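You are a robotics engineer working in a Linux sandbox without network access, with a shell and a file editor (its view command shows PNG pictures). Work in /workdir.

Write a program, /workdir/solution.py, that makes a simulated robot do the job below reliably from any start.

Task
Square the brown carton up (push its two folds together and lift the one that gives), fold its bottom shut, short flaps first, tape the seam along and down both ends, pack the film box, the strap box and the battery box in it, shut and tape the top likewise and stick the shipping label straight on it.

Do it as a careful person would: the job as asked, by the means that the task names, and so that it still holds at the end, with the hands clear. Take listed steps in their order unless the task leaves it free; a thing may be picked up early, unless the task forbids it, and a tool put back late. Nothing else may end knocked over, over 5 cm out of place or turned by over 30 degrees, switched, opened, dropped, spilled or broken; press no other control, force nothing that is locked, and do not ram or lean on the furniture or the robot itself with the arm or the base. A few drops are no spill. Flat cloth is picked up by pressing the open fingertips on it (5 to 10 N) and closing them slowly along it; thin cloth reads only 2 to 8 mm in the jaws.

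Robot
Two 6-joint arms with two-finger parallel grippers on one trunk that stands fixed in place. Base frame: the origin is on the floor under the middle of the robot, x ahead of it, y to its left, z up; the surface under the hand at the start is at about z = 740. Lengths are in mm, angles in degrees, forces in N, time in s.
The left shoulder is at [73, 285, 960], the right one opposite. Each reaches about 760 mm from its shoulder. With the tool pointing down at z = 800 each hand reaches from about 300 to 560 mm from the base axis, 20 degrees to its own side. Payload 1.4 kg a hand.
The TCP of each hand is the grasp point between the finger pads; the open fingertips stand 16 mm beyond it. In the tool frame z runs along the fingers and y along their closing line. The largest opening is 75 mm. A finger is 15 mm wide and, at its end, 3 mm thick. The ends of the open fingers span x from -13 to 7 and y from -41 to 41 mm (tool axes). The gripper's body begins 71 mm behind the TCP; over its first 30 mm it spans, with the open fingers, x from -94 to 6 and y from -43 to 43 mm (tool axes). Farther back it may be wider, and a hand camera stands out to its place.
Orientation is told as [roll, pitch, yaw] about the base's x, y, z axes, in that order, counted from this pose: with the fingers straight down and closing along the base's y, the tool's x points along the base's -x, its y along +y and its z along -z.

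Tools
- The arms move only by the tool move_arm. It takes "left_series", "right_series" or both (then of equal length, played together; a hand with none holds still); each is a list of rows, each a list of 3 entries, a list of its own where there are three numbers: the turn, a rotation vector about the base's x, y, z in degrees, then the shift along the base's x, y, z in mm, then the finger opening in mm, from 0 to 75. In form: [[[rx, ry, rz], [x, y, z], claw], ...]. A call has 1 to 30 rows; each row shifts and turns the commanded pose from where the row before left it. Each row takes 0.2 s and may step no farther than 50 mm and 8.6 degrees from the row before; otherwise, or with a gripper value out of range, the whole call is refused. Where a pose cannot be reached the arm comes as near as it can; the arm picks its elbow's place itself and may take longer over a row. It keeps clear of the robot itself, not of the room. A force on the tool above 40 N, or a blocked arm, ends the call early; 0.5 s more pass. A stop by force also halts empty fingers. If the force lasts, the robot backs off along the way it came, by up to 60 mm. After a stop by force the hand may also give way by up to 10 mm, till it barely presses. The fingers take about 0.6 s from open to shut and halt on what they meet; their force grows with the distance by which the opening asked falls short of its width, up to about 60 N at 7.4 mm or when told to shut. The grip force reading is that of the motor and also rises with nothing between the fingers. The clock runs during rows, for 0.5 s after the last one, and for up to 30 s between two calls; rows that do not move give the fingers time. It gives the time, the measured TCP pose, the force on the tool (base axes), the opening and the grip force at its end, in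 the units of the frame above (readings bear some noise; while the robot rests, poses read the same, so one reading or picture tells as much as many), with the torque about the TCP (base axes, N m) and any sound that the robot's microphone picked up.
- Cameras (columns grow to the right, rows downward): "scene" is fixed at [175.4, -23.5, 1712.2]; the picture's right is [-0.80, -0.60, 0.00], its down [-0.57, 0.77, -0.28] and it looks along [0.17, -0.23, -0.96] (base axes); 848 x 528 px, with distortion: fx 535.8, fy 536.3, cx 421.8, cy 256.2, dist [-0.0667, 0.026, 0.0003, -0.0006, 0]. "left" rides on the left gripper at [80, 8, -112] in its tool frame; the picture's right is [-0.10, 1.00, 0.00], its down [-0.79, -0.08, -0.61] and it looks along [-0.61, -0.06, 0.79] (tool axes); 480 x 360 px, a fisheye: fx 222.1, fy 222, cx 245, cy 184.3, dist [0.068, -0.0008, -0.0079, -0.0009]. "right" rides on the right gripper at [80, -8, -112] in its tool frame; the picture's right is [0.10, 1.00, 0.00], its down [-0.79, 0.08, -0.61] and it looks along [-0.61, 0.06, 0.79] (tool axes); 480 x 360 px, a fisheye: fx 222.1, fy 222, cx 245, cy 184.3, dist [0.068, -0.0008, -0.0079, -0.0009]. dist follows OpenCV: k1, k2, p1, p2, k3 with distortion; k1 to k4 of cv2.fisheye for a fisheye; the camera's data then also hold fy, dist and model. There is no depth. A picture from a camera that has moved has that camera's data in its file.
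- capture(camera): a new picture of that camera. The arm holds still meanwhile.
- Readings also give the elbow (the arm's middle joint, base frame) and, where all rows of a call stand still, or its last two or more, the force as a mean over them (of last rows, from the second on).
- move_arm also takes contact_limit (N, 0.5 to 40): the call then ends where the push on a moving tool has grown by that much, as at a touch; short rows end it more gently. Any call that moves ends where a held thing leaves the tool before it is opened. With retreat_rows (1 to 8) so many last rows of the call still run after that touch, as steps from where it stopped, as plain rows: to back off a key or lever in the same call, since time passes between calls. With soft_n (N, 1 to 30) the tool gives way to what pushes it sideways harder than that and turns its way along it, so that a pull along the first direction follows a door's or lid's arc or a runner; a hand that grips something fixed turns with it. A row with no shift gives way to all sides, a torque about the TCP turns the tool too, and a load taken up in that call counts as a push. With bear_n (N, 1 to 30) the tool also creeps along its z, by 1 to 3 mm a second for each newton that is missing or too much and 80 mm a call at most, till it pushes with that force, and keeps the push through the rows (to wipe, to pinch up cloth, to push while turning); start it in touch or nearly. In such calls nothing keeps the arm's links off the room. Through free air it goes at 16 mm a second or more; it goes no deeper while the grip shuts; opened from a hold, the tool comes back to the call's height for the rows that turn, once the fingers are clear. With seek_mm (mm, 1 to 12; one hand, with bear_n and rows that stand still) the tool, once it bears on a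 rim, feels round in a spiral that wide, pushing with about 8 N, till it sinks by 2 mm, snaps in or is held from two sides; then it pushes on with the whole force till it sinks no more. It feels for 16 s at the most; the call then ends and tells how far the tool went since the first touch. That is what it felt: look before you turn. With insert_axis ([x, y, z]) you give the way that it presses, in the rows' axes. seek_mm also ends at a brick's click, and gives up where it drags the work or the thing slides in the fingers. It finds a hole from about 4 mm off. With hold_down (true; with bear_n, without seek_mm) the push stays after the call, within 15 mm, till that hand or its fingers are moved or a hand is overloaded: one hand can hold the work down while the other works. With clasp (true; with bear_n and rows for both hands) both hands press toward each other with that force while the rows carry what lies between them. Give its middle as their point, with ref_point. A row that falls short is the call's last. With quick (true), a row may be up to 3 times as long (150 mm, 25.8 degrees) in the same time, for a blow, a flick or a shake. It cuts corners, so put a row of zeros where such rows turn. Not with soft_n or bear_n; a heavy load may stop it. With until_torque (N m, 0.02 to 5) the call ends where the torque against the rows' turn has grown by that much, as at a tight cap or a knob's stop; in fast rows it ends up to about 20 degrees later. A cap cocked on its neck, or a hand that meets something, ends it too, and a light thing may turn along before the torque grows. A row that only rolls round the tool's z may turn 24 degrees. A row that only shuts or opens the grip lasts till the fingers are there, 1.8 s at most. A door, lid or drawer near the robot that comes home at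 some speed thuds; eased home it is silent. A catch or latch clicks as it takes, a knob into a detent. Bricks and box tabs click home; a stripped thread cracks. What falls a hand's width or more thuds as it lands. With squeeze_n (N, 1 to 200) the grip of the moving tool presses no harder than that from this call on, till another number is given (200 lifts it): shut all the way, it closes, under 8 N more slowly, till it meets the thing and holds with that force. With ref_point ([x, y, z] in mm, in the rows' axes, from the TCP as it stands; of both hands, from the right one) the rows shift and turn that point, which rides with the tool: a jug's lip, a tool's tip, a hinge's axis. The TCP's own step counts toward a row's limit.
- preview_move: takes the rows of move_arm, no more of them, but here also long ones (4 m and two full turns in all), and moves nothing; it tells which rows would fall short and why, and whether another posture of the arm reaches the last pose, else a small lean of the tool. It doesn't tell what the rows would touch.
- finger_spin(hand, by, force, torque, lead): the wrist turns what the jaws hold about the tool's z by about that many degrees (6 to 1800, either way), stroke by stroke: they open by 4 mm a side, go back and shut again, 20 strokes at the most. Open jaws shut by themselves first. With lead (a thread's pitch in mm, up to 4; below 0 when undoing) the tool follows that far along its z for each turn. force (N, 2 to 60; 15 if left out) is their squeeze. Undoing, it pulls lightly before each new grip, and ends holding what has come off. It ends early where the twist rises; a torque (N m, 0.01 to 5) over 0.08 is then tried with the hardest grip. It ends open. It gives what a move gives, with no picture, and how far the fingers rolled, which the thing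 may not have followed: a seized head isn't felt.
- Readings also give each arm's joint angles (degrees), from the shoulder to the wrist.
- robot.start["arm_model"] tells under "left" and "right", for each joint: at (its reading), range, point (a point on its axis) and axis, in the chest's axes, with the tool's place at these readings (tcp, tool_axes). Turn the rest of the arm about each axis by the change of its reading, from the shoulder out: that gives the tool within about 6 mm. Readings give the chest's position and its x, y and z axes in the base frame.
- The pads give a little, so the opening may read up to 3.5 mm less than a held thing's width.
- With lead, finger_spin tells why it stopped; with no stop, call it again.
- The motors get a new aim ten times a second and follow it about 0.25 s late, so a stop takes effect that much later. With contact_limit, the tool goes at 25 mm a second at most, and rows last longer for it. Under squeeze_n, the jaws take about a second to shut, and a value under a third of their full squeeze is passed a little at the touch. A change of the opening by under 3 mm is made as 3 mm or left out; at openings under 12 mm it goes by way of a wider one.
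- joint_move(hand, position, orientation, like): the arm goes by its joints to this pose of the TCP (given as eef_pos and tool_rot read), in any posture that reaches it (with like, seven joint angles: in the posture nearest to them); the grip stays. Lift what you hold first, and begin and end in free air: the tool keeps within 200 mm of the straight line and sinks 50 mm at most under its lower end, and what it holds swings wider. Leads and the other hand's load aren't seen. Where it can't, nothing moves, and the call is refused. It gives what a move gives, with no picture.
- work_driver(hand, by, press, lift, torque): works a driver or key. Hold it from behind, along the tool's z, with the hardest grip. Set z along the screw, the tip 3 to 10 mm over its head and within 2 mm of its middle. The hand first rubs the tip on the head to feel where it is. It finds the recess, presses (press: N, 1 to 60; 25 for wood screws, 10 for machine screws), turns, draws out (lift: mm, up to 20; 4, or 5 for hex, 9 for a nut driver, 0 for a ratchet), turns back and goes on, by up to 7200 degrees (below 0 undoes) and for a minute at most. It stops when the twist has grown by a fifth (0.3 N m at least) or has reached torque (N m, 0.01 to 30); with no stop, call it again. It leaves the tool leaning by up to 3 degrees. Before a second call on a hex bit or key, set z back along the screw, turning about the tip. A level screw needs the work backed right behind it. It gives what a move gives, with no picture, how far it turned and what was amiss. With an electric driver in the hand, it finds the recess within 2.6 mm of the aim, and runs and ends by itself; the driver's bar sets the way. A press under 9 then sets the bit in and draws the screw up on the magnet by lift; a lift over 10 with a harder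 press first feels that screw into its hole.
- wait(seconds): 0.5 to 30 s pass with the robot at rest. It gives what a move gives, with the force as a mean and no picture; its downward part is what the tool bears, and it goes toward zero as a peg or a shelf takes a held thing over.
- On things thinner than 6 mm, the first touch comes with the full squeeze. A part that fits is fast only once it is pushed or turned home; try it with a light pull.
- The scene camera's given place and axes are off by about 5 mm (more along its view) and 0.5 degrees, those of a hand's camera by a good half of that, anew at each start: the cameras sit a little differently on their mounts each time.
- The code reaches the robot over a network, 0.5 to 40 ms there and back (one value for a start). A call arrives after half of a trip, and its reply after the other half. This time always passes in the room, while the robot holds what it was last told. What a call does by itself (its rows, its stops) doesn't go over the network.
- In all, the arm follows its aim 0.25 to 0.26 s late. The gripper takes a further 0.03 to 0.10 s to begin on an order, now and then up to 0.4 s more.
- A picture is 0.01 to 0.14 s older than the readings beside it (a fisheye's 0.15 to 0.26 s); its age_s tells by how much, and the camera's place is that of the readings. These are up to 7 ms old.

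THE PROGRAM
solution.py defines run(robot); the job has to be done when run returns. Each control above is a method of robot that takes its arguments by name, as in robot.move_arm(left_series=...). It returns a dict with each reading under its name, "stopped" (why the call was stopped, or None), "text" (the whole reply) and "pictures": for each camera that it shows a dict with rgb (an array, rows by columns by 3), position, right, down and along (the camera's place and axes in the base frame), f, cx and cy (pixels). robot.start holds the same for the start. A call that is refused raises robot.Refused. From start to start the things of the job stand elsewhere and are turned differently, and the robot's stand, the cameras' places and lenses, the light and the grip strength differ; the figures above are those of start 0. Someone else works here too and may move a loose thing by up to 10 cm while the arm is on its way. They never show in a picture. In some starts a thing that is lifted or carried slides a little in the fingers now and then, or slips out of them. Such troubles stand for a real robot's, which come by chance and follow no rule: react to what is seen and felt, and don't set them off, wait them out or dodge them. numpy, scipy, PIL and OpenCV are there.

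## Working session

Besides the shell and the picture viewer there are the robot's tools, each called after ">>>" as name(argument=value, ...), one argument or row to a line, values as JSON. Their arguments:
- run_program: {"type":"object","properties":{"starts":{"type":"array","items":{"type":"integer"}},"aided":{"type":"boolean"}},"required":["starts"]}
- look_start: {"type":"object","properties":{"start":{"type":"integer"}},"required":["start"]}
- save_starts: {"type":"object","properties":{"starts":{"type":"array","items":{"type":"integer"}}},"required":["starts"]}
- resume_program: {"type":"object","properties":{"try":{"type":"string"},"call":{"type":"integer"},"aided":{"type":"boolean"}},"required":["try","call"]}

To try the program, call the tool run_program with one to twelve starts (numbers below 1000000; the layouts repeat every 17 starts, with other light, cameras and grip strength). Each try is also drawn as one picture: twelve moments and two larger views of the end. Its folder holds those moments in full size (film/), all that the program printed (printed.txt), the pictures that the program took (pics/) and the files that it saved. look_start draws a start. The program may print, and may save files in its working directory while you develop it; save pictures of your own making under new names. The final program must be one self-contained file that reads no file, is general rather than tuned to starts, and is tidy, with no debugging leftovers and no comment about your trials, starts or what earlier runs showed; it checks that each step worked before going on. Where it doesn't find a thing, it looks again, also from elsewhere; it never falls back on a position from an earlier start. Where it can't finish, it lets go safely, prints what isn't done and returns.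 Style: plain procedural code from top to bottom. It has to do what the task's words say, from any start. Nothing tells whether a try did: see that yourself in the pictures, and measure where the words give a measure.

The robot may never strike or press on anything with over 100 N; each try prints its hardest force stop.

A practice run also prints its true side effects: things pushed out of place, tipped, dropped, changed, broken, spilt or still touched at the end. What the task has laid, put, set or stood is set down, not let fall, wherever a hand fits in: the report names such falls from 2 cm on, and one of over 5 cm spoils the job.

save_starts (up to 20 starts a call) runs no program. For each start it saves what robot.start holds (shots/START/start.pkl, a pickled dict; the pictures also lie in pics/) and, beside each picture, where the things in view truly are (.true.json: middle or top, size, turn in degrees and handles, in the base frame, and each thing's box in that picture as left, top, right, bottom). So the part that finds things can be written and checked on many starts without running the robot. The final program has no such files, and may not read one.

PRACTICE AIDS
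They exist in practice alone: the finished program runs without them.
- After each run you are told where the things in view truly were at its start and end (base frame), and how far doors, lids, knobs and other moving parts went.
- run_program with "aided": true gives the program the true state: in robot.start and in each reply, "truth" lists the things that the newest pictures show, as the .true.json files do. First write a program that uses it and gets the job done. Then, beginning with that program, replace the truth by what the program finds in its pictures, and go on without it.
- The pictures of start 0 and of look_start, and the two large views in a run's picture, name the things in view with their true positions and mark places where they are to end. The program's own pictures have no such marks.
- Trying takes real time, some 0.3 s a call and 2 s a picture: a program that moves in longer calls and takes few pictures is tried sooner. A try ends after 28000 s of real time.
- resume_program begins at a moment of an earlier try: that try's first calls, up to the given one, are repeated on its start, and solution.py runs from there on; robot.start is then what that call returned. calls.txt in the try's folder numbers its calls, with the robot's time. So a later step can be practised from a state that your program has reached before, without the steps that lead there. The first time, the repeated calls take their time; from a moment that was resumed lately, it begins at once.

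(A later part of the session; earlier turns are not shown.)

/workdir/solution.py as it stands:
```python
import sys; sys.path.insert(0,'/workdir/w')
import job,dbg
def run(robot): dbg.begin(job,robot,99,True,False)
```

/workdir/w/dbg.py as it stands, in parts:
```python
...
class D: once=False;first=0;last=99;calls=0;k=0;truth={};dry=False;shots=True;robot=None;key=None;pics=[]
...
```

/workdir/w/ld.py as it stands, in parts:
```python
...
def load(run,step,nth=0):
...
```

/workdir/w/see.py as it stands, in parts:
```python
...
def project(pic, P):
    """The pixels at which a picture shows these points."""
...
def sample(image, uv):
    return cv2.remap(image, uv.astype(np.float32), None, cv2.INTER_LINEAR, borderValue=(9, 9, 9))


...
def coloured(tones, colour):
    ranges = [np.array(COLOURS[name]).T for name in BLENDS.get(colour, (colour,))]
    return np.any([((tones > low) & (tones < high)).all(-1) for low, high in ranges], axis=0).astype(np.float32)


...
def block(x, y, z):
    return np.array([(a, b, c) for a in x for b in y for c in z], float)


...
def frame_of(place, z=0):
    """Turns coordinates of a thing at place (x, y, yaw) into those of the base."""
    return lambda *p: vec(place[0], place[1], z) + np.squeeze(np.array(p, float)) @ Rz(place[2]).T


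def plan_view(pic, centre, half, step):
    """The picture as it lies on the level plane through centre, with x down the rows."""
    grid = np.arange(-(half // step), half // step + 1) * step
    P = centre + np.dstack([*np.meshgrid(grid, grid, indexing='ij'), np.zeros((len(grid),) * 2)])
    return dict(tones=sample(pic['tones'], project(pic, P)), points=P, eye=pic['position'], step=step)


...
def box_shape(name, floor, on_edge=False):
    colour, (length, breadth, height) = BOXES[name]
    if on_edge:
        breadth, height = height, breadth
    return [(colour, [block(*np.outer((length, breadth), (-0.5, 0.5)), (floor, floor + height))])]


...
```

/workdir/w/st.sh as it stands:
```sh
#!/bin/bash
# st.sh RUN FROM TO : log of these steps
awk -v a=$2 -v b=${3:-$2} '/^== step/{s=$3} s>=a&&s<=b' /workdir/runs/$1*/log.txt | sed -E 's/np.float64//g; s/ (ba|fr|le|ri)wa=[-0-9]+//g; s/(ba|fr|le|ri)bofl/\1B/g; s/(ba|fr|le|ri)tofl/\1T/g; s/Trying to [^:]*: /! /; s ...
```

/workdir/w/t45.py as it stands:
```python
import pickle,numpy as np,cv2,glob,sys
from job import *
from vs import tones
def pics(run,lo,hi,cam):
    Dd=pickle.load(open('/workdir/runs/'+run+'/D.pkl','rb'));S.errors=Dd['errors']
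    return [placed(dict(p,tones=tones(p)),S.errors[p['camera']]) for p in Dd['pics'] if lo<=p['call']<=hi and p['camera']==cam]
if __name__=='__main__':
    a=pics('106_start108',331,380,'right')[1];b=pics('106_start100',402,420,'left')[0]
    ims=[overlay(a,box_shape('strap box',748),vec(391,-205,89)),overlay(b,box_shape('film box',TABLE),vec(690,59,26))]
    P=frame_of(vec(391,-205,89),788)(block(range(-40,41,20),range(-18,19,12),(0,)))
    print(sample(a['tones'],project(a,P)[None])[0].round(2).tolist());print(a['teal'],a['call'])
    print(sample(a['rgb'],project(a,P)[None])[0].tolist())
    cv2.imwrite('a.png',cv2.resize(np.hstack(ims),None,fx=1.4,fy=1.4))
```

>>> run_program(
  starts=[231,232,240,241,242,243,244,245,246,247,248,249],
  aided=true,
)

```text
start 231: the program ran to its end; ended at 1811 s after 842 calls; force stops 0; side effects: none; picture: runs/117_start231/film.png
truly, at the start (base frame, mm): brown carton middle [546.0, -250.0, 742.0], turned -102.0 degrees; film box middle [609.0, -36.0, 759.0], turned 20.0 degrees; brown carton inside top [502.0, -240.0, 818.0], turned -102.0 degrees; strap box middle [468.0, -23.0, 760.0], turned 150.0 degrees; battery box middle [440.0, 110.0, 755.0], turned 75.0 degrees; shipping label middle [615.0, 176.0, 815.0], turned -117.0 degrees; brown carton front bottom flap middle [459.0, -231.0, 742.0], turned to 0.0 degrees (shut 90.0, open 0.0); brown carton left bottom flap middle [470.0, -198.0, 748.0], turned to 0.0 degrees (shut 90.0, open 0.0); brown carton back bottom flap middle [428.0, -378.0, 751.0], turned to 0.0 degrees (shut 90.0, open 0.0); brown carton left wall middle [553.0, -215.0, 748.0], turned to 2.0 degrees (shut 90.0, open 0.0); brown carton right bottom flap middle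 [424.0, -413.0, 744.0], turned to -0.0 degrees (shut 90.0, open 0.0); brown carton back wall middle [515.0, -396.0, 751.0], turned to 178.0 degrees (shut 90.0, open 0.0); brown carton left top flap middle [636.0, -233.0, 748.0], turned to 0.0 degrees (shut 90.0, open 0.0); brown carton front top flap middle [633.0, -268.0, 742.0], turned to 0.0 degrees (shut 90.0, open 0.0); brown carton back top flap middle [601.0, -415.0, 751.0], turned to 0.0 degrees (shut 90.0, open 0.0)
truly, at the end (base frame, mm): brown carton middle [511.0, -176.0, 792.0], turned -88.0 degrees; shipping label middle [467.0, -183.0, 845.0], turned -177.0 degrees
truly, parts that move: brown carton front bottom flap turns from 90 (shut) to 0 (open) degrees: 0 at the start, 0 to 90.3 on the way, 89.8 at the end; brown carton left bottom flap turns from 90 (shut) to 0 (open) degrees: 0 at the start, 0 to 153.8 on the way, 89.7 at the end; brown carton back bottom flap turns from 90 (shut) to 0 (open) degrees: 0 at the start, -9.7 to 90 on the way, 89.8 at the end; brown carton left wall turns from 90 (shut) to 0 (open) degrees: 2 at the start, 2 to 135 on the way, 87.7 at the end; brown carton right bottom flap turns from 90 (shut) to 0 (open) degrees: -0 at the start, -0 to 158.9 on the way, 89.7 at the end; brown carton back wall turns from 90 (shut) to 0 (open) degrees: 178 at the start, 45 to 178 on the way, 92.3 at the end; brown carton left top flap turns from 90 (shut) to 0 (open) degrees: 0 at the start, 0 to 134.4 on the way, 89.8 at the end; brown carton front top flap turns from 90 (shut) to 0 (open) degrees: 0 at the start, -0.4 to 90.3 on the way, 90.2 at the end

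start 232: the program ran to its end; ended at 1488 s after 692 calls; force stops 0; side effects: none; picture: runs/117_start232/film.png
truly, at the start (base frame, mm): brown carton middle [438.0, -129.0, 742.0], turned -58.0 degrees; film box middle [347.0, 106.0, 759.0], turned 178.0 degrees; brown carton inside top [400.0, -152.0, 818.0], turned -58.0 degrees; strap box middle [571.0, 90.0, 760.0], turned -21.0 degrees; battery box middle [434.0, 312.0, 755.0], turned 160.0 degrees; shipping label middle [570.0, 236.0, 815.0], turned -67.0 degrees; brown carton left bottom flap middle [348.0, -144.0, 748.0], turned to 0.0 degrees (shut 90.0, open 0.0); brown carton front bottom flap middle [363.0, -176.0, 742.0], turned to 0.0 degrees (shut 90.0, open 0.0); brown carton left wall middle [420.0, -99.0, 748.0], turned to 2.0 degrees (shut 90.0, open 0.0); brown carton back bottom flap middle [442.0, -303.0, 751.0], turned to 0.0 degrees (shut 90.0, open 0.0); brown carton back wall middle [518.0, -256.0, 751.0], turned to 178.0 degrees (shut 90.0, open 0.0); brown carton left top flap middle [492.0, -54.0, 748.0], turned to 0.0 degrees (shut 90.0, open 0.0); brown carton front top flap middle [514.0, -82.0, 742.0], turned to 0.0 degrees (shut 90.0, open 0.0); brown carton back top flap middle [593.0, -209.0, 751.0], turned to 0.0 degrees (shut 90.0, open 0.0); red tape gun middle [464.0, -516.0, 769.0], turned 10.0 degrees
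truly, at the end (base frame, mm): brown carton middle [499.0, -176.0, 792.0], turned -88.0 degrees; shipping label middle [456.0, -184.0, 845.0], turned -178.0 degrees
truly, parts that move: brown carton left bottom flap turns from 90 (shut) to 0 (open) degrees: 0 at the start, 0 to 154.2 on the way, 89.7 at the end; brown carton front bottom flap turns from 90 (shut) to 0 (open) degrees: 0 at the start, 0 to 90.3 on the way, 90 at the end; brown carton left wall turns from 90 (shut) to 0 (open) degrees: 2 at the start, 2 to 135 on the way, 88.9 at the end; brown carton back bottom flap turns from 90 (shut) to 0 (open) degrees: 0 at the start, -17.8 to 90.1 on the way, 90 at the end; brown carton back wall turns from 90 (shut) to 0 (open) degrees: 178 at the start, 45 to 178 on the way, 91.1 at the end; brown carton left top flap turns from 90 (shut) to 0 (open) degrees: 0 at the start, 0 to 134.4 on the way, 89.9 at the end; brown carton front top flap turns from 90 (shut) to 0 (open) degrees: 0 at the start, -0.5 to 90.3 on the way, 90.2 at the end; brown carton back top flap turns from 90 (shut) to 0 (open) degrees: 0 at the start, -3.6 to 90.1 on the way, 89.8 at the end

start 240: the program ran to its end; ended at 1452 s after 690 calls; force stops 0; side effects: none; picture: runs/117_start240/film.png
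truly, at the start (base frame, mm): brown carton middle [450.0, -255.0, 742.0], turned -90.0 degrees; film box middle [575.0, -94.0, 759.0], turned 159.0 degrees; brown carton inside top [405.0, -255.0, 818.0], turned -90.0 degrees; strap box middle [371.0, -16.0, 760.0], turned -1.0 degrees; battery box middle [455.0, 103.0, 755.0], turned -18.0 degrees; shipping label middle [555.0, 50.0, 815.0], turned -90.0 degrees; brown carton left bottom flap middle [365.0, -220.0, 748.0], turned to 0.0 degrees (shut 90.0, open 0.0); brown carton front bottom flap middle [361.0, -255.0, 742.0], turned to 0.0 degrees (shut 90.0, open 0.0); brown carton back bottom flap middle [361.0, -405.0, 751.0], turned to 0.0 degrees (shut 90.0, open 0.0); brown carton left wall middle [450.0, -220.0, 748.0], turned to 2.0 degrees (shut 90.0, open 0.0); brown carton back wall middle [450.0, -405.0, 751.0], turned to 178.0 degrees (shut 90.0, open 0.0); brown carton left top flap middle [535.0, -220.0, 748.0], turned to 0.0 degrees (shut 90.0, open 0.0); brown carton front top flap middle [539.0, -255.0, 742.0], turned to 0.0 degrees (shut 90.0, open 0.0); brown carton back top flap middle [539.0, -405.0, 751.0], turned to 0.0 degrees (shut 90.0, open 0.0)
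truly, at the end (base frame, mm): brown carton middle [476.0, -184.0, 792.0], turned -92.0 degrees; shipping label middle [435.0, -187.0, 845.0], turned 179.0 degrees
truly, parts that move: brown carton left bottom flap turns from 90 (shut) to 0 (open) degrees: 0 at the start, 0 to 155.6 on the way, 89.7 at the end; brown carton front bottom flap turns from 90 (shut) to 0 (open) degrees: 0 at the start, 0 to 90.3 on the way, 89.9 at the end; brown carton back bottom flap turns from 90 (shut) to 0 (open) degrees: 0 at the start, -23.8 to 90 on the way, 90 at the end; brown carton left wall turns from 90 (shut) to 0 (open) degrees: 2 at the start, 2 to 135 on the way, 87.4 at the end; brown carton back wall turns from 90 (shut) to 0 (open) degrees: 178 at the start, 45 to 178 on the way, 92.6 at the end; brown carton left top flap turns from 90 (shut) to 0 (open) degrees: 0 at the start, 0 to 155 on the way, 90.7 at the end; brown carton front top flap turns from 90 (shut) to 0 (open) degrees: 0 at the start, -0.6 to 90.3 on the way, 90.2 at the end; brown carton back top flap turns from 90 (shut) to 0 (open) degrees: 0 at the start, -4 to 90.2 on the way, 89.8 at the end

start 241: the program ran to its end; ended at 1466 s after 678 calls; force stops 0; side effects: none; picture: runs/117_start241/film.png
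truly, at the start (base frame, mm): brown carton middle [458.0, -169.0, 742.0], turned -97.0 degrees; film box middle [540.0, 37.0, 759.0], turned -99.0 degrees; brown carton inside top [413.0, -163.0, 818.0], turned -97.0 degrees; strap box middle [375.0, 62.0, 760.0], turned 147.0 degrees; battery box middle [533.0, 206.0, 755.0], turned 91.0 degrees; shipping label middle [653.0, 169.0, 815.0], turned -125.0 degrees; brown carton left bottom flap middle [378.0, -123.0, 748.0], turned to 0.0 degrees (shut 90.0, open 0.0); brown carton front bottom flap middle [369.0, -157.0, 742.0], turned to 0.0 degrees (shut 90.0, open 0.0); brown carton left wall middle [462.0, -134.0, 748.0], turned to 2.0 degrees (shut 90.0, open 0.0); brown carton back bottom flap middle [350.0, -306.0, 751.0], turned to 0.0 degrees (shut 90.0, open 0.0); brown carton back wall middle [439.0, -317.0, 751.0], turned to 178.0 degrees (shut 90.0, open 0.0); brown carton right bottom flap middle [350.0, -341.0, 744.0], turned to -0.0 degrees (shut 90.0, open 0.0); brown carton left top flap middle [546.0, -144.0, 748.0], turned to 0.0 degrees (shut 90.0, open 0.0); brown carton front top flap middle [546.0, -180.0, 742.0], turned to 0.0 degrees (shut 90.0, open 0.0); brown carton back top flap middle [527.0, -328.0, 751.0], turned to 0.0 degrees (shut 90.0, open 0.0); carton leaflet middle [760.0, -244.0, 873.0], turned -94.0 degrees
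truly, at the end (base frame, mm): brown carton middle [497.0, -181.0, 792.0], turned -87.0 degrees; shipping label middle [452.0, -183.0, 845.0], turned -177.0 degrees
truly, parts that move: brown carton left bottom flap turns from 90 (shut) to 0 (open) degrees: 0 at the start, 0 to 154.3 on the way, 89.7 at the end; brown carton front bottom flap turns from 90 (shut) to 0 (open) degrees: 0 at the start, 0 to 90.3 on the way, 90.1 at the end; brown carton left wall turns from 90 (shut) to 0 (open) degrees: 2 at the start, 2 to 135 on the way, 88.8 at the end; brown carton back bottom flap turns from 90 (shut) to 0 (open) degrees: 0 at the start, -13.6 to 90.1 on the way, 89.9 at the end; brown carton back wall turns from 90 (shut) to 0 (open) degrees: 178 at the start, 45 to 178 on the way, 91.2 at the end; brown carton right bottom flap turns from 90 (shut) to 0 (open) degrees: -0 at the start, -0.6 to 159.9 on the way, 89.7 at the end; brown carton left top flap turns from 90 (shut) to 0 (open) degrees: 0 at the start, 0 to 134.5 on the way, 89.9 at the end; brown carton front top flap turns from 90 (shut) to 0 (open) degrees: 0 at the start, -0.1 to 90.3 on the way, 90.2 at the end

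start 242: the program ran to its end; ended at 1527 s after 709 calls; force stops 0; side effects: none; picture: runs/117_start242/film.png
truly, at the start (base frame, mm): brown carton middle [429.0, -92.0, 742.0], turned -87.0 degrees; film box middle [505.0, 111.0, 759.0], turned 12.0 degrees; brown carton inside top [385.0, -95.0, 818.0], turned -87.0 degrees; strap box middle [359.0, 144.0, 760.0], turned 35.0 degrees; battery box middle [299.0, 252.0, 755.0], turned -76.0 degrees; shipping label middle [504.0, 303.0, 815.0], turned -73.0 degrees; brown carton left bottom flap middle [343.0, -62.0, 748.0], turned to 0.0 degrees (shut 90.0, open 0.0); brown carton front bottom flap middle [340.0, -97.0, 742.0], turned to 0.0 degrees (shut 90.0, open 0.0); brown carton left wall middle [427.0, -57.0, 748.0], turned to 2.0 degrees (shut 90.0, open 0.0); brown carton back bottom flap middle [349.0, -247.0, 751.0], turned to 0.0 degrees (shut 90.0, open 0.0); brown carton left top flap middle [512.0, -53.0, 748.0], turned to 0.0 degrees (shut 90.0, open 0.0); brown carton back wall middle [437.0, -242.0, 751.0], turned to 178.0 degrees (shut 90.0, open 0.0); brown carton front top flap middle [518.0, -87.0, 742.0], turned to 0.0 degrees (shut 90.0, open 0.0); brown carton back top flap middle [526.0, -237.0, 751.0], turned to 0.0 degrees (shut 90.0, open 0.0); label feeder middle [528.0, 310.0, 777.0], turned -73.0 degrees; red tape gun middle [414.0, -466.0, 769.0], turned 10.0 degrees
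truly, at the end (base frame, mm): brown carton middle [498.0, -184.0, 792.0], turned -90.0 degrees; shipping label middle [457.0, -196.0, 845.0], turned -178.0 degrees
truly, parts that move: brown carton left bottom flap turns from 90 (shut) to 0 (open) degrees: 0 at the start, 0 to 154 on the way, 89.7 at the end; brown carton front bottom flap turns from 90 (shut) to 0 (open) degrees: 0 at the start, -1.5 to 90.3 on the way, 89.9 at the end; brown carton left wall turns from 90 (shut) to 0 (open) degrees: 2 at the start, 2 to 135 on the way, 88.9 at the end; brown carton back bottom flap turns from 90 (shut) to 0 (open) degrees: 0 at the start, -19.9 to 89.9 on the way, 89.8 at the end; brown carton left top flap turns from 90 (shut) to 0 (open) degrees: 0 at the start, 0 to 132.4 on the way, 89.8 at the end; brown carton back wall turns from 90 (shut) to 0 (open) degrees: 178 at the start, 45 to 178 on the way, 91.1 at the end; brown carton front top flap turns from 90 (shut) to 0 (open) degrees: 0 at the start, -0.2 to 90.3 on the way, 90.1 at the end; brown carton back top flap turns from 90 (shut) to 0 (open) degrees: 0 at the start, -3.6 to 89.8 on the way, 89.5 at the end

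start 243: the program ran to its end; ended at 1515 s after 713 calls; force stops 0; side effects: none; picture: runs/117_start243/film.png
truly, at the start (base frame, mm): brown carton middle [360.0, -220.0, 742.0], turned -78.0 degrees; film box middle [563.0, -100.0, 759.0], turned -13.0 degrees; brown carton inside top [316.0, -230.0, 818.0], turned -78.0 degrees; strap box middle [355.0, -21.0, 760.0], turned -143.0 degrees; battery box middle [267.0, 148.0, 755.0], turned -52.0 degrees; shipping label middle [496.0, 157.0, 815.0], turned -104.0 degrees; brown carton left wall middle [353.0, -186.0, 748.0], turned to 2.0 degrees (shut 90.0, open 0.0); brown carton left bottom flap middle [270.0, -204.0, 748.0], turned to 0.0 degrees (shut 90.0, open 0.0); brown carton front bottom flap middle [273.0, -239.0, 742.0], turned to 0.0 degrees (shut 90.0, open 0.0); brown carton left top flap middle [436.0, -168.0, 748.0], turned to 0.0 degrees (shut 90.0, open 0.0); brown carton front top flap middle [447.0, -202.0, 742.0], turned to 0.0 degrees (shut 90.0, open 0.0); brown carton back wall middle [392.0, -367.0, 751.0], turned to 178.0 degrees (shut 90.0, open 0.0); brown carton back bottom flap middle [305.0, -385.0, 751.0], turned to 0.0 degrees (shut 90.0, open 0.0); brown carton back top flap middle [478.0, -348.0, 751.0], turned to 0.0 degrees (shut 90.0, open 0.0); label feeder middle [521.0, 151.0, 777.0], turned -104.0 degrees
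truly, at the end (base frame, mm): brown carton middle [490.0, -179.0, 792.0], turned -87.0 degrees; shipping label middle [445.0, -184.0, 845.0], turned -177.0 degrees
truly, parts that move: brown carton left wall turns from 90 (shut) to 0 (open) degrees: 2 at the start, 2 to 135 on the way, 90.5 at the end; brown carton left bottom flap turns from 90 (shut) to 0 (open) degrees: 0 at the start, 0 to 154 on the way, 89.7 at the end; brown carton front bottom flap turns from 90 (shut) to 0 (open) degrees: 0 at the start, 0 to 90.3 on the way, 90 at the end; brown carton left top flap turns from 90 (shut) to 0 (open) degrees: 0 at the start, 0 to 154.8 on the way, 89.9 at the end; brown carton front top flap turns from 90 (shut) to 0 (open) degrees: 0 at the start, -0.4 to 90.3 on the way, 90.2 at the end; brown carton back wall turns from 90 (shut) to 0 (open) degrees: 178 at the start, 45 to 178 on the way, 89.5 at the end; brown carton back bottom flap turns from 90 (shut) to 0 (open) degrees: 0 at the start, -14.2 to 90 on the way, 90 at the end; brown carton back top flap turns from 90 (shut) to 0 (open) degrees: 0 at the start, -3.3 to 90.3 on the way, 90 at the end

start 244: the program ran to its end; ended at 1690 s after 790 calls; force stops 0; side effects: none; picture: runs/117_start244/film.png
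truly, at the start (base frame, mm): brown carton middle [400.0, -205.0, 742.0], turned -90.0 degrees; film box middle [585.0, -34.0, 759.0], turned -140.0 degrees; brown carton inside top [355.0, -205.0, 818.0], turned -90.0 degrees; strap box middle [379.0, -10.0, 760.0], turned -82.0 degrees; battery box middle [251.0, 42.0, 755.0], turned 142.0 degrees; shipping label middle [505.0, 100.0, 815.0], turned -90.0 degrees; brown carton back wall middle [400.0, -355.0, 751.0], turned to 178.0 degrees (shut 90.0, open 0.0); brown carton left wall middle [400.0, -170.0, 748.0], turned to 2.0 degrees (shut 90.0, open 0.0); brown carton front bottom flap middle [311.0, -205.0, 742.0], turned to 0.0 degrees (shut 90.0, open 0.0); brown carton back bottom flap middle [311.0, -355.0, 751.0], turned to 0.0 degrees (shut 90.0, open 0.0); brown carton left bottom flap middle [315.0, -170.0, 748.0], turned to 0.0 degrees (shut 90.0, open 0.0); brown carton front top flap middle [489.0, -205.0, 742.0], turned to 0.0 degrees (shut 90.0, open 0.0); brown carton back top flap middle [489.0, -355.0, 751.0], turned to 0.0 degrees (shut 90.0, open 0.0); brown carton left top flap middle [485.0, -170.0, 748.0], turned to 0.0 degrees (shut 90.0, open 0.0); red tape gun middle [414.0, -616.0, 769.0], turned 10.0 degrees; carton leaflet middle [779.0, -280.0, 873.0], turned -90.0 degrees
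truly, at the end (base frame, mm): brown carton middle [495.0, -195.0, 792.0], turned -85.0 degrees; shipping label middle [449.0, -197.0, 845.0], turned -175.0 degrees
truly, parts that move: brown carton back wall turns from 90 (shut) to 0 (open) degrees: 178 at the start, 45 to 178 on the way, 91 at the end; brown carton left wall turns from 90 (shut) to 0 (open) degrees: 2 at the start, 2 to 135 on the way, 89 at the end; brown carton front bottom flap turns from 90 (shut) to 0 (open) degrees: 0 at the start, 0 to 90.3 on the way, 90.2 at the end; brown carton back bottom flap turns from 90 (shut) to 0 (open) degrees: 0 at the start, -13 to 90 on the way, 89.7 at the end; brown carton left bottom flap turns from 90 (shut) to 0 (open) degrees: 0 at the start, 0 to 153.7 on the way, 89.7 at the end; brown carton front top flap turns from 90 (shut) to 0 (open) degrees: 0 at the start, -0.8 to 90.3 on the way, 90.2 at the end; brown carton back top flap turns from 90 (shut) to 0 (open) degrees: 0 at the start, -3.6 to 90.3 on the way, 90 at the end; brown carton left top flap turns from 90 (shut) to 0 (open) degrees: 0 at the start, 0 to 134.4 on the way, 89.8 at the end

start 245: the program ran to its end; ended at 1927 s after 906 calls; force stops 0; side effects: none; picture: runs/117_start245/film.png
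truly, at the start (base frame, mm): brown carton middle [391.0, -138.0, 742.0], turned -86.0 degrees; film box middle [529.0, 60.0, 759.0], turned 175.0 degrees; brown carton inside top [346.0, -141.0, 818.0], turned -86.0 degrees; strap box middle [367.0, 78.0, 760.0], turned 55.0 degrees; battery box middle [363.0, 308.0, 755.0], turned 100.0 degrees; shipping label middle [500.0, 229.0, 815.0], turned -72.0 degrees; brown carton left bottom flap middle [304.0, -109.0, 748.0], turned to 0.0 degrees (shut 90.0, open 0.0); brown carton front bottom flap middle [302.0, -144.0, 742.0], turned to 0.0 degrees (shut 90.0, open 0.0); brown carton left wall middle [388.0, -103.0, 748.0], turned to 2.0 degrees (shut 90.0, open 0.0); brown carton left top flap middle [473.0, -97.0, 748.0], turned to 0.0 degrees (shut 90.0, open 0.0); brown carton front top flap middle [480.0, -132.0, 742.0], turned to 0.0 degrees (shut 90.0, open 0.0); brown carton back bottom flap middle [313.0, -294.0, 751.0], turned to 0.0 degrees (shut 90.0, open 0.0); brown carton back wall middle [401.0, -288.0, 751.0], turned to 178.0 degrees (shut 90.0, open 0.0); label feeder middle [525.0, 237.0, 777.0], turned -72.0 degrees; brown carton back top flap middle [490.0, -281.0, 751.0], turned to 0.0 degrees (shut 90.0, open 0.0); carton leaflet middle [739.0, -114.0, 873.0], turned -79.0 degrees
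truly, at the end (base frame, mm): brown carton middle [502.0, -188.0, 792.0], turned -91.0 degrees; shipping label middle [460.0, -190.0, 845.0], turned 180.0 degrees
truly, parts that move: brown carton left bottom flap turns from 90 (shut) to 0 (open) degrees: 0 at the start, 0 to 153.6 on the way, 89.7 at the end; brown carton front bottom flap turns from 90 (shut) to 0 (open) degrees: 0 at the start, -1.5 to 90.3 on the way, 90 at the end; brown carton left wall turns from 90 (shut) to 0 (open) degrees: 2 at the start, 2 to 135 on the way, 88.9 at the end; brown carton left top flap turns from 90 (shut) to 0 (open) degrees: 0 at the start, -1 to 134.3 on the way, 89.8 at the end; brown carton front top flap turns from 90 (shut) to 0 (open) degrees: 0 at the start, -0.1 to 90.3 on the way, 90.1 at the end; brown carton back bottom flap turns from 90 (shut) to 0 (open) degrees: 0 at the start, -19.7 to 90 on the way, 90 at the end; brown carton back wall turns from 90 (shut) to 0 (open) degrees: 178 at the start, 45 to 178 on the way, 91.1 at the end; brown carton back top flap turns from 90 (shut) to 0 (open) degrees: 0 at the start, -4.3 to 90.1 on the way, 89.9 at the end

start 246: the program ran to its end; ended at 1441 s after 674 calls; force stops 0; side effects: none; picture: runs/117_start246/film.png
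truly, at the start (base frame, mm): brown carton middle [475.0, -157.0, 742.0], turned -91.0 degrees; film box middle [542.0, 49.0, 759.0], turned -7.0 degrees; brown carton inside top [430.0, -156.0, 818.0], turned -91.0 degrees; strap box middle [399.0, 57.0, 760.0], turned -156.0 degrees; battery box middle [361.0, 163.0, 755.0], turned -52.0 degrees; shipping label middle [530.0, 216.0, 815.0], turned -103.0 degrees; brown carton front bottom flap middle [386.0, -156.0, 742.0], turned to 0.0 degrees (shut 90.0, open 0.0); brown carton left bottom flap middle [390.0, -121.0, 748.0], turned to 0.0 degrees (shut 90.0, open 0.0); brown carton back bottom flap middle [383.0, -305.0, 751.0], turned to 0.0 degrees (shut 90.0, open 0.0); brown carton left wall middle [475.0, -122.0, 748.0], turned to 2.0 degrees (shut 90.0, open 0.0); brown carton back wall middle [472.0, -307.0, 751.0], turned to 178.0 degrees (shut 90.0, open 0.0); brown carton left top flap middle [560.0, -124.0, 748.0], turned to 0.0 degrees (shut 90.0, open 0.0); brown carton front top flap middle [563.0, -159.0, 742.0], turned to 0.0 degrees (shut 90.0, open 0.0); brown carton back top flap middle [560.0, -309.0, 751.0], turned to 0.0 degrees (shut 90.0, open 0.0); label feeder middle [555.0, 211.0, 777.0], turned -103.0 degrees
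truly, at the end (base frame, mm): brown carton middle [508.0, -193.0, 792.0], turned -89.0 degrees; shipping label middle [461.0, -191.0, 845.0], turned -180.0 degrees
truly, parts that move: brown carton front bottom flap turns from 90 (shut) to 0 (open) degrees: 0 at the start, 0 to 90.3 on the way, 90.1 at the end; brown carton left bottom flap turns from 90 (shut) to 0 (open) degrees: 0 at the start, 0 to 154 on the way, 89.7 at the end; brown carton back bottom flap turns from 90 (shut) to 0 (open) degrees: 0 at the start, -10.2 to 90.2 on the way, 89.9 at the end; brown carton left wall turns from 90 (shut) to 0 (open) degrees: 2 at the start, 2 to 135 on the way, 89 at the end; brown carton back wall turns from 90 (shut) to 0 (open) degrees: 178 at the start, 45 to 178 on the way, 91 at the end; brown carton left top flap turns from 90 (shut) to 0 (open) degrees: 0 at the start, 0 to 134.4 on the way, 89.8 at the end; brown carton front top flap turns from 90 (shut) to 0 (open) degrees: 0 at the start, -0.2 to 90.3 on the way, 90.2 at the end; brown carton back top flap turns from 90 (shut) to 0 (open) degrees: 0 at the start, -3.3 to 90.1 on the way, 89.8 at the end

start 247: the program ran to its end; ended at 1598 s after 740 calls; force stops 0; side effects: none; picture: runs/117_start247/film.png
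truly, at the start (base frame, mm): brown carton middle [290.0, -83.0, 742.0], turned -90.0 degrees; film box middle [482.0, 106.0, 759.0], turned 173.0 degrees; brown carton inside top [245.0, -83.0, 818.0], turned -90.0 degrees; strap box middle [348.0, 175.0, 760.0], turned 11.0 degrees; battery box middle [359.0, 276.0, 755.0], turned -166.0 degrees; shipping label middle [459.0, 227.0, 815.0], turned -96.0 degrees; brown carton left wall middle [290.0, -48.0, 748.0], turned to 2.0 degrees (shut 90.0, open 0.0); brown carton left bottom flap middle [205.0, -48.0, 748.0], turned to 0.0 degrees (shut 90.0, open 0.0); brown carton front bottom flap middle [201.0, -83.0, 742.0], turned to 0.0 degrees (shut 90.0, open 0.0); brown carton left top flap middle [375.0, -48.0, 748.0], turned to 0.0 degrees (shut 90.0, open 0.0); brown carton front top flap middle [379.0, -83.0, 742.0], turned to 0.0 degrees (shut 90.0, open 0.0); brown carton back wall middle [290.0, -233.0, 751.0], turned to 178.0 degrees (shut 90.0, open 0.0); brown carton back bottom flap middle [202.0, -233.0, 751.0], turned to 0.0 degrees (shut 90.0, open 0.0); label feeder middle [485.0, 224.0, 777.0], turned -96.0 degrees; brown carton back top flap middle [379.0, -233.0, 751.0], turned to 0.0 degrees (shut 90.0, open 0.0)
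truly, at the end (base frame, mm): brown carton middle [332.0, -273.0, 793.0], turned 87.0 degrees; film box middle [437.0, -280.0, 766.0], turned -94.0 degrees; strap box middle [348.0, 175.0, 760.0], turned 11.0 degrees; battery box middle [359.0, 276.0, 755.0], turned -166.0 degrees; shipping label middle [459.0, 227.0, 815.0], turned -96.0 degrees
truly, parts that move: brown carton left wall turns from 90 (shut) to 0 (open) degrees: 2 at the start, 2 to 135 on the way, 87.4 at the end; brown carton left bottom flap turns from 90 (shut) to 0 (open) degrees: 0 at the start, 0 to 155.7 on the way, 89.8 at the end; brown carton front bottom flap turns from 90 (shut) to 0 (open) degrees: 0 at the start, -1.5 to 90.3 on the way, 90.2 at the end; brown carton left top flap turns from 90 (shut) to 0 (open) degrees: 0 at the start, 0 to 0 on the way, 0 at the end; brown carton front top flap turns from 90 (shut) to 0 (open) degrees: 0 at the start, -0.2 to 5.6 on the way, 1.1 at the end; brown carton back wall turns from 90 (shut) to 0 (open) degrees: 178 at the start, 45 to 178 on the way, 92.6 at the end; brown carton back bottom flap turns from 90 (shut) to 0 (open) degrees: 0 at the start, -10.6 to 90.2 on the way, 89.9 at the end; brown carton back top flap turns from 90 (shut) to 0 (open) degrees: 0 at the start, -3.5 to 3.1 on the way, -0.9 at the end

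start 248: the program ran to its end; ended at 1524 s after 708 calls; force stops 0; side effects: none; picture: runs/117_start248/film.png
truly, at the start (base frame, mm): brown carton middle [546.0, -250.0, 742.0], turned -102.0 degrees; film box middle [609.0, -36.0, 759.0], turned 20.0 degrees; brown carton inside top [502.0, -240.0, 818.0], turned -102.0 degrees; strap box middle [468.0, -23.0, 760.0], turned 150.0 degrees; battery box middle [440.0, 110.0, 755.0], turned 75.0 degrees; shipping label middle [615.0, 176.0, 815.0], turned -117.0 degrees; brown carton front bottom flap middle [459.0, -231.0, 742.0], turned to 0.0 degrees (shut 90.0, open 0.0); brown carton left bottom flap middle [470.0, -198.0, 748.0], turned to 0.0 degrees (shut 90.0, open 0.0); brown carton back bottom flap middle [428.0, -378.0, 751.0], turned to 0.0 degrees (shut 90.0, open 0.0); brown carton right bottom flap middle [424.0, -413.0, 744.0], turned to -0.0 degrees (shut 90.0, open 0.0); brown carton left wall middle [553.0, -215.0, 748.0], turned to 2.0 degrees (shut 90.0, open 0.0); brown carton back wall middle [515.0, -396.0, 751.0], turned to 178.0 degrees (shut 90.0, open 0.0); brown carton front top flap middle [633.0, -268.0, 742.0], turned to 0.0 degrees (shut 90.0, open 0.0); brown carton left top flap middle [636.0, -233.0, 748.0], turned to 0.0 degrees (shut 90.0, open 0.0); brown carton back top flap middle [601.0, -415.0, 751.0], turned to 0.0 degrees (shut 90.0, open 0.0); red tape gun middle [564.0, -616.0, 769.0], turned 10.0 degrees
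truly, at the end (base frame, mm): brown carton middle [506.0, -175.0, 792.0], turned -86.0 degrees; shipping label middle [461.0, -181.0, 846.0], turned -176.0 degrees
truly, parts that move: brown carton front bottom flap turns from 90 (shut) to 0 (open) degrees: 0 at the start, 0 to 90.3 on the way, 89.9 at the end; brown carton left bottom flap turns from 90 (shut) to 0 (open) degrees: 0 at the start, 0 to 155.6 on the way, 89.7 at the end; brown carton back bottom flap turns from 90 (shut) to 0 (open) degrees: 0 at the start, -20.7 to 90 on the way, 90 at the end; brown carton right bottom flap turns from 90 (shut) to 0 (open) degrees: -0 at the start, -0 to 159.4 on the way, 89.7 at the end; brown carton left wall turns from 90 (shut) to 0 (open) degrees: 2 at the start, 2 to 135 on the way, 88.9 at the end; brown carton back wall turns from 90 (shut) to 0 (open) degrees: 178 at the start, 45 to 178 on the way, 91.1 at the end; brown carton front top flap turns from 90 (shut) to 0 (open) degrees: 0 at the start, -0.3 to 90.3 on the way, 90.2 at the end; brown carton left top flap turns from 90 (shut) to 0 (open) degrees: 0 at the start, 0 to 134.4 on the way, 89.9 at the end

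start 249: the program ran to its end; ended at 1595 s after 742 calls; force stops 0; side effects: none; picture: runs/117_start249/film.png
truly, at the start (base frame, mm): brown carton middle [438.0, -129.0, 742.0], turned -58.0 degrees; film box middle [347.0, 106.0, 759.0], turned 178.0 degrees; brown carton inside top [400.0, -152.0, 818.0], turned -58.0 degrees; strap box middle [571.0, 90.0, 760.0], turned -21.0 degrees; battery box middle [434.0, 312.0, 755.0], turned 160.0 degrees; shipping label middle [570.0, 236.0, 815.0], turned -67.0 degrees; brown carton left bottom flap middle [348.0, -144.0, 748.0], turned to 0.0 degrees (shut 90.0, open 0.0); brown carton front bottom flap middle [363.0, -176.0, 742.0], turned to 0.0 degrees (shut 90.0, open 0.0); brown carton left wall middle [420.0, -99.0, 748.0], turned to 2.0 degrees (shut 90.0, open 0.0); brown carton left top flap middle [492.0, -54.0, 748.0], turned to 0.0 degrees (shut 90.0, open 0.0); label feeder middle [594.0, 246.0, 777.0], turned -67.0 degrees; brown carton back bottom flap middle [442.0, -303.0, 751.0], turned to 0.0 degrees (shut 90.0, open 0.0); brown carton front top flap middle [514.0, -82.0, 742.0], turned to 0.0 degrees (shut 90.0, open 0.0); brown carton back wall middle [518.0, -256.0, 751.0], turned to 178.0 degrees (shut 90.0, open 0.0); brown carton back top flap middle [593.0, -209.0, 751.0], turned to 0.0 degrees (shut 90.0, open 0.0)
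truly, at the end (base frame, mm): brown carton middle [494.0, -180.0, 792.0], turned -89.0 degrees; shipping label middle [445.0, -184.0, 845.0], turned -179.0 degrees
truly, parts that move: brown carton left bottom flap turns from 90 (shut) to 0 (open) degrees: 0 at the start, 0 to 154.5 on the way, 89.7 at the end; brown carton front bottom flap turns from 90 (shut) to 0 (open) degrees: 0 at the start, -0.7 to 90.3 on the way, 90 at the end; brown carton left wall turns from 90 (shut) to 0 (open) degrees: 2 at the start, 2 to 135 on the way, 88.9 at the end; brown carton left top flap turns from 90 (shut) to 0 (open) degrees: 0 at the start, 0 to 134.3 on the way, 89.8 at the end; brown carton back bottom flap turns from 90 (shut) to 0 (open) degrees: 0 at the start, -14.8 to 90 on the way, 90 at the end; brown carton front top flap turns from 90 (shut) to 0 (open) degrees: 0 at the start, -0.8 to 90.3 on the way, 90.2 at the end; brown carton back wall turns from 90 (shut) to 0 (open) degrees: 178 at the start, 45 to 178 on the way, 91.1 at the end; brown carton back top flap turns from 90 (shut) to 0 (open) degrees: 0 at the start, -1.4 to 90.3 on the way, 90 at the end
```

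```bash
cd /workdir/w; cp sol_v9.py ../solution.py; python3 sum.py 117; N=50 W=150 ./st.sh 117_start247 12 14
```

```text
231(L10): [9@235] !it not turned !it not come along [13@439] !film box not in fingers [14@494] R-slip DONE
232(L11): DONE
240(L2): [15@439] L-blocked DONE
241(L3): DONE
242(L4): DONE
243(L5): DONE
244(L6): [19@566] !carton moved DONE
245(L7): [13@411] L-slip [19@560] R-slip [22@713] R-slip DONE
246(L8): DONE
247(L9): [12@386] !strap box moved !strap box nowhere to be seenx2 !strap box moved !strap box nowhere to be seen [13@599] !strap box out of reach !strap box moved !strap box out of reach !strap box movedx2 !strap box out of reach FAILED
248(L10): DONE
249(L11): [19@506] !carton moved DONE
== step 12 call 386 t 817.8
  scene [444 -178 1] q0.86 standing  [372 -182 792] 88.0 90
  see film box scene [473 110 -8] q0.81  true [482 106 759] 173.0
  see strap box scene [657 72 -15] q0.22  true [348 175 760] 11.0
  see strap box left [680 67 32] q0.41  true [348 175 760] 11.0
  see strap box right [704 -275 2] q0.34  true [348 175 760] 11.0
  see strap box right [710 -553 -92] q0.23 on its edge true [348 175 760] 11.0
  see strap box left [664 72 32] q0.34 on its edge true [348 175 760] 11.0
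 relay strap box 15 left 180 (50, 0, 20) [396.  30. 150.]
  see strap box left [713 67 58] q0.37  true [348 175 760] 11.0
! the strap box has moved.
  scene [444 -178 1] q0.87 standing  [372 -182 792] 88.0 90
  see film box scene [473 110 -8] q0.81  true [482 106 759] 173.0
  see strap box scene [680 74 -16] q0.21  true [348 175 760] 11.0
  see strap box left [702 67 26] q0.34  true [348 175 760] 11.0
  see strap box right [710 -276 -4] q0.32  true [348 175 760] 11.0
  see strap box right [710 -552 -93] q0.22 on its edge true [348 175 760] 11.0
  see strap box left [679 72 29] q0.35 on its edge true [348 175 760] 11.0
! the strap box is nowhere to be seen.
  scene [444 -178 1] q0.87 standing  [372 -182 792] 88.0 90
  see film box scene [473 110 -8] q0.81  true [482 106 759] 173.0
  see strap box scene [680 74 -16] q0.20  true [348 175 760] 11.0
  see strap box left [693 71 25] q0.34  true [348 175 760] 11.0
  see strap box right [712 -277 -3] q0.31  true [348 175 760] 11.0
  see strap box right [638 -516 90] q0.09  true [348 175 760] 11.0
  see strap box left [693 70 21] q0.36  true [348 175 760] 11.0
! the strap box is nowhere to be seen.
  scene [444 -178 1] q0.87 standing  [372 -182 792] 88.0 90
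  see film box scene [473 110 -8] q0.81  true [482 106 759] 173.0
  see strap box scene [678 74 -16] q0.22  true [348 175 760] 11.0
  see strap box left [701 68 29] q0.34  true [348 175 760] 11.0
  see strap box right [725 -274 -10] q0.31 on its edge true [348 175 760] 11.0
  see strap box right [636 -499 90] q0.21  true [348 175 760] 11.0
  see strap box left [710 58 92] q0.50 on its edge true [348 175 760] 11.0
 relay film box 10 left 180 (0, 0, -10) [426.  90. 150.]
clasp {'left': (-15, 55), 'right': (-30, 55)} [91 28] 8.5
  P [444 -178 801] 0 theta 180 mid [449 -180 793] grip [-2 -15] [-13 -4] Fy [12 -11]
  P [415 -239 801] 0 theta 180 mid [422 -242 794] grip [-3 -12] [-14 -5] Fy [15 -3]
  P [400 -270 801] 0 theta 180 mid [408 -274 794] grip [-2 -15] [-14 -3] Fy [15 -3]
    carried  baB=90 frB=90 leB=90 riB=90 [331 -273 793] 87.0 90
  scene [398 -269 -3] q0.90 standing  [331 -273 792] 87.0 90
  see film box scene [473 110 -8] q0.83  true [482 106 759] 173.0
  see strap box scene [755 -269 41] q-0.20  true [348 175 760] 11.0
  see strap box left [698 68 27] q0.40  true [348 175 760] 11.0
  see strap box right [709 -525 -88] q0.27 on its edge true [348 175 760] 11.0
  see strap box right [727 -629 -97] q0.16  true [348 175 760] 11.0
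  see strap box left [642 -254 -88] q0.24 on its edge true [348 175 760] 11.0
 relay strap box 16 left 180 (50, 0, 20) [516. -30. 150.]
  see strap box left [758 68 51] q0.40  true [348 175 760] 11.0
! the strap box has moved.
```

View /workdir/runs/117_start247/film.png

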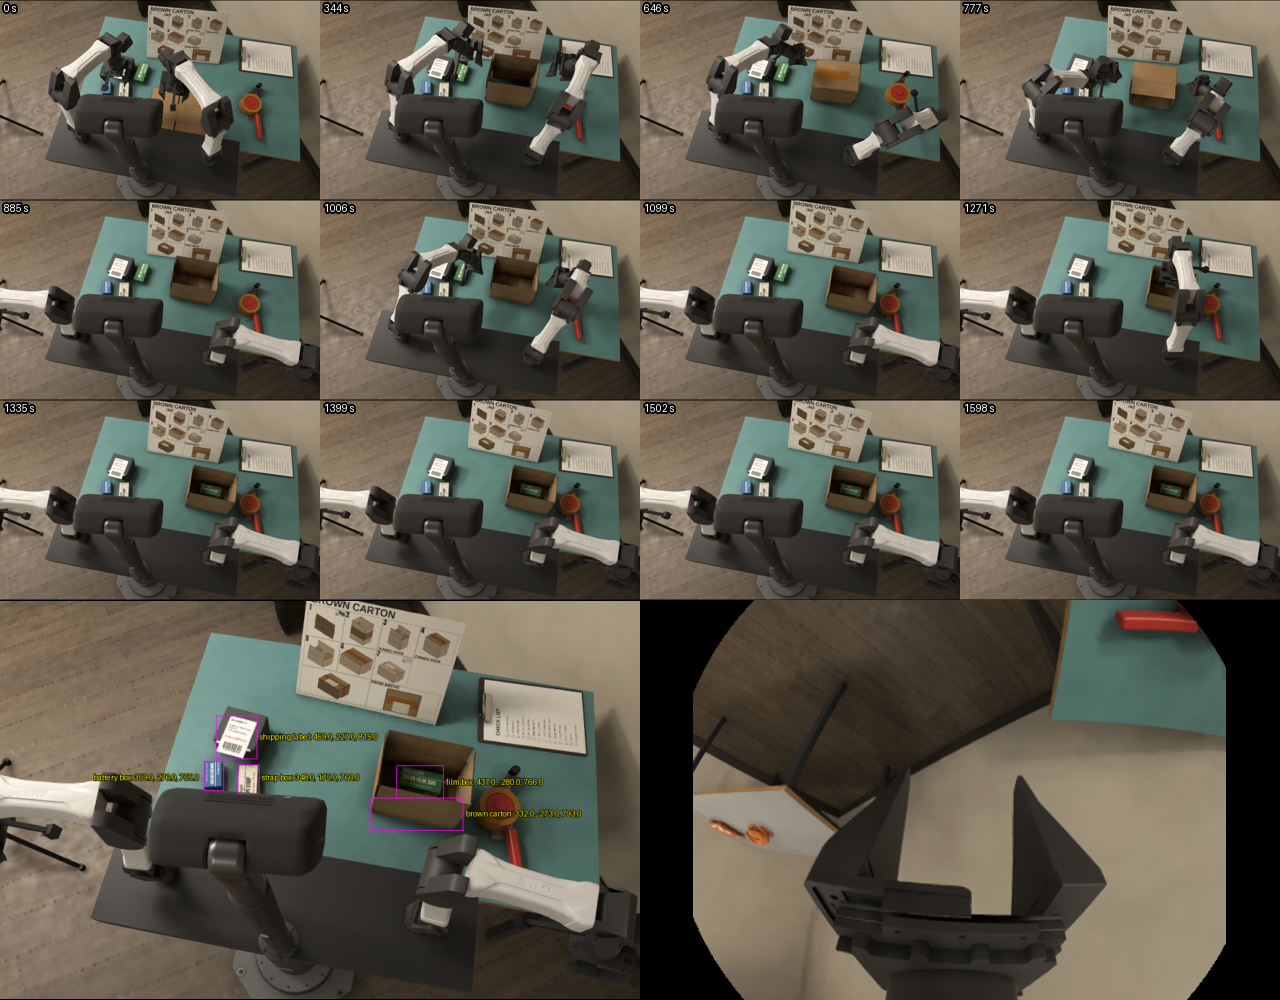

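```bash
cd /workdir/w; N=60 W=120 ./st.sh 117_start247 1 3 | grep "strap\|== step"; for r in ../runs/11[1237]_start*; do k=${r##*start}; if [ $((k%17)) = 9 ]; then echo $r; awk '/== step 1 /,/== step 2 /' $r/log.txt | grep strap; fi; done
cat > t80.py <<'E'
from t45 import *
import dbg
run='117_start247'
Dd=pickle.load(open('/workdir/runs/'+run+'/D.pkl','rb'))
print([(p['call'],p['camera']) for p in Dd['pics'] if 45<p['call']<95])
E
python3 t80.py
```

```text
== step 1 call 52 t 83.3
  see strap box scene [752 -269 41] q0.00  true [348 175 760] 11.0
  see strap box left [664 71 33] q0.45 on its edge true [348 175 760] 11.0
  see strap box right [720 -269 -5] q0.24  true [348 175 760] 11.0
  see strap box right [723 -274 -26] q0.12 on its edge true [348 175 760] 11.0
  see strap box left [666 70 37] q0.34 on its edge true [348 175 760] 11.0
== step 2 call 70 t 120.6
== step 3 call 119 t 262.6
  see strap box scene [751 -269 39] q-0.20  true [348 175 760] 11.0
  see strap box left [663 72 33] q0.47 on its edge true [348 175 760] 11.0
  see strap box right [718 -269 -5] q0.24  true [348 175 760] 11.0
  see strap box right [750 -256 52] q0.30  true [348 175 760] 11.0
  see strap box left [677 67 27] q0.33  true [348 175 760] 11.0
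../runs/112_start213
  see strap box scene [344 178 10] q0.91  true [348 175 760] 11.0
../runs/117_start247
  see strap box scene [752 -269 41] q0.00  true [348 175 760] 11.0
  see strap box left [664 71 33] q0.45 on its edge true [348 175 760] 11.0
  see strap box right [720 -269 -5] q0.24  true [348 175 760] 11.0
  see strap box right [723 -274 -26] q0.12 on its edge true [348 175 760] 11.0
  see strap box left [666 70 37] q0.34 on its edge true [348 175 760] 11.0
[(46, 'right'), (50, 'right'), (52, 'scene'), (54, 'scene'), (57, 'left'), (61, 'right'), (65, 'right'), (69, 'left'), (71, 'scene'), (74, 'scene'), (80, 'scene'), (83, 'scene'), (89, 'scene'), (93, 'scene')]
```

```bash
cd /workdir/w; cat > t80.py <<'E'
from t45 import *
run='117_start247'
ps=[pics(run,54,54,'scene')[0],pics(run,57,57,'left')[0],pics(run,69,69,'left')[0]]
sh=box_shape('strap box',TABLE);tr=vec(345,178,11)
ims=[]
for p in ps:
    f=fit(p,sh,tr);print(p['camera'],f)
    v=plan_view(p,vec(345,178,780),90,0.5)
    im=sample(p['rgb'],project(p,v['points']))[::-1,::-1,::-1]
    m=coloured(v['tones'],'cream')[::-1,::-1]
    ims.append(np.vstack([im,np.dstack([m*255]*3).astype(np.uint8)]))
    P=frame_of(f[0],780)(block(range(-40,41,20),range(-18,19,18),(0,)))
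    print(sample(p['tones'],project(p,P)[None])[0].round(2).tolist())
cv2.imwrite('a.png',np.hstack(ims))
E
python3 t80.py
```

```text
scene (array([340., 178.,  11.]), np.float64(0.5564625850340136))
[[0.36000001430511475, -0.019999999552965164, -0.6000000238418579], [0.3499999940395355, -0.029999999329447746, -0.7099999785423279], [0.3700000047683716, -0.009999999776482582, -0.7699999809265137], [0.3700000047683716, -0.05999999865889549, 0.5799999833106995], [0.36000001430511475, -0.03999999910593033, 0.5299999713897705], [0.3700000047683716, -0.03999999910593033, 0.4300000071525574], [0.3700000047683716, -0.05999999865889549, 0.6600000262260437], [0.3799999952316284, -0.019999999552965164, 0.05999999865889549], [0.36000001430511475, -0.05000000074505806, 0.7099999785423279], [0.3700000047683716, -0.05999999865889549, 0.5], [0.3700000047683716, -0.05999999865889549, 0.6800000071525574], [0.3700000047683716, -0.05999999865889549, 0.6700000166893005], [0.3799999952316284, -0.07000000029802322, 0.5799999833106995], [0.3799999952316284, -0.07000000029802322, 0.5899999737739563], [0.3700000047683716, -0.07000000029802322, 0.6100000143051147]]
left (array([340. , 175. ,   9.9]), np.float64(0.9576091564222128))
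[[0.38999998569488525, -0.07000000029802322, 0.33000001311302185], [0.3799999952316284, -0.05000000074505806, -0.28999999165534973], [0.3799999952316284, -0.07000000029802322, 0.33000001311302185], [0.3799999952316284, -0.07000000029802322, 0.46000000834465027], [0.3799999952316284, -0.05000000074505806, 0.4300000071525574], [0.38999998569488525, -0.05999999865889549, 0.20999999344348907], [0.3799999952316284, -0.07000000029802322, 0.49000000953674316], [0.38999998569488525, -0.029999999329447746, -0.17000000178813934], [0.3799999952316284, -0.07000000029802322, 0.550000011920929], [0.3799999952316284, -0.07000000029802322, 0.4399999976158142], [0.3799999952316284, -0.07000000029802322, 0.5299999713897705], [0.3799999952316284, -0.07000000029802322, 0.5400000214576721], [0.38999998569488525, -0.07000000029802322, 0.4099999964237213], [0.38999998569488525, -0.07999999821186066, 0.4099999964237213], [0.38999998569488525, -0.07999999821186066, 0.49000000953674316]]
left (array([341., 175.,  11.]), np.float64(0.9535151747983096))
[[0.3799999952316284, -0.07000000029802322, 0.4099999964237213], [0.4000000059604645, -0.03999999910593033, -0.3400000035762787], [0.3799999952316284, -0.05999999865889549, 0.3700000047683716], [0.3799999952316284, -0.07000000029802322, 0.44999998807907104], [0.3799999952316284, -0.05000000074505806, 0.38999998569488525], [0.3799999952316284, -0.05999999865889549, 0.15000000596046448], [0.3799999952316284, -0.07000000029802322, 0.46000000834465027], [0.38999998569488525, -0.03999999910593033, -0.20999999344348907], [0.3799999952316284, -0.07000000029802322, 0.5299999713897705], [0.3799999952316284, -0.07000000029802322, 0.4099999964237213], [0.3799999952316284, -0.07000000029802322, 0.5], [0.3799999952316284, -0.07999999821186066, 0.5099999904632568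], [0.38999998569488525, -0.07999999821186066, 0.4099999964237213], [0.38999998569488525, -0.07999999821186066, 0.4099999964237213], [0.38999998569488525, -0.07999999821186066, 0.44999998807907104]]
```

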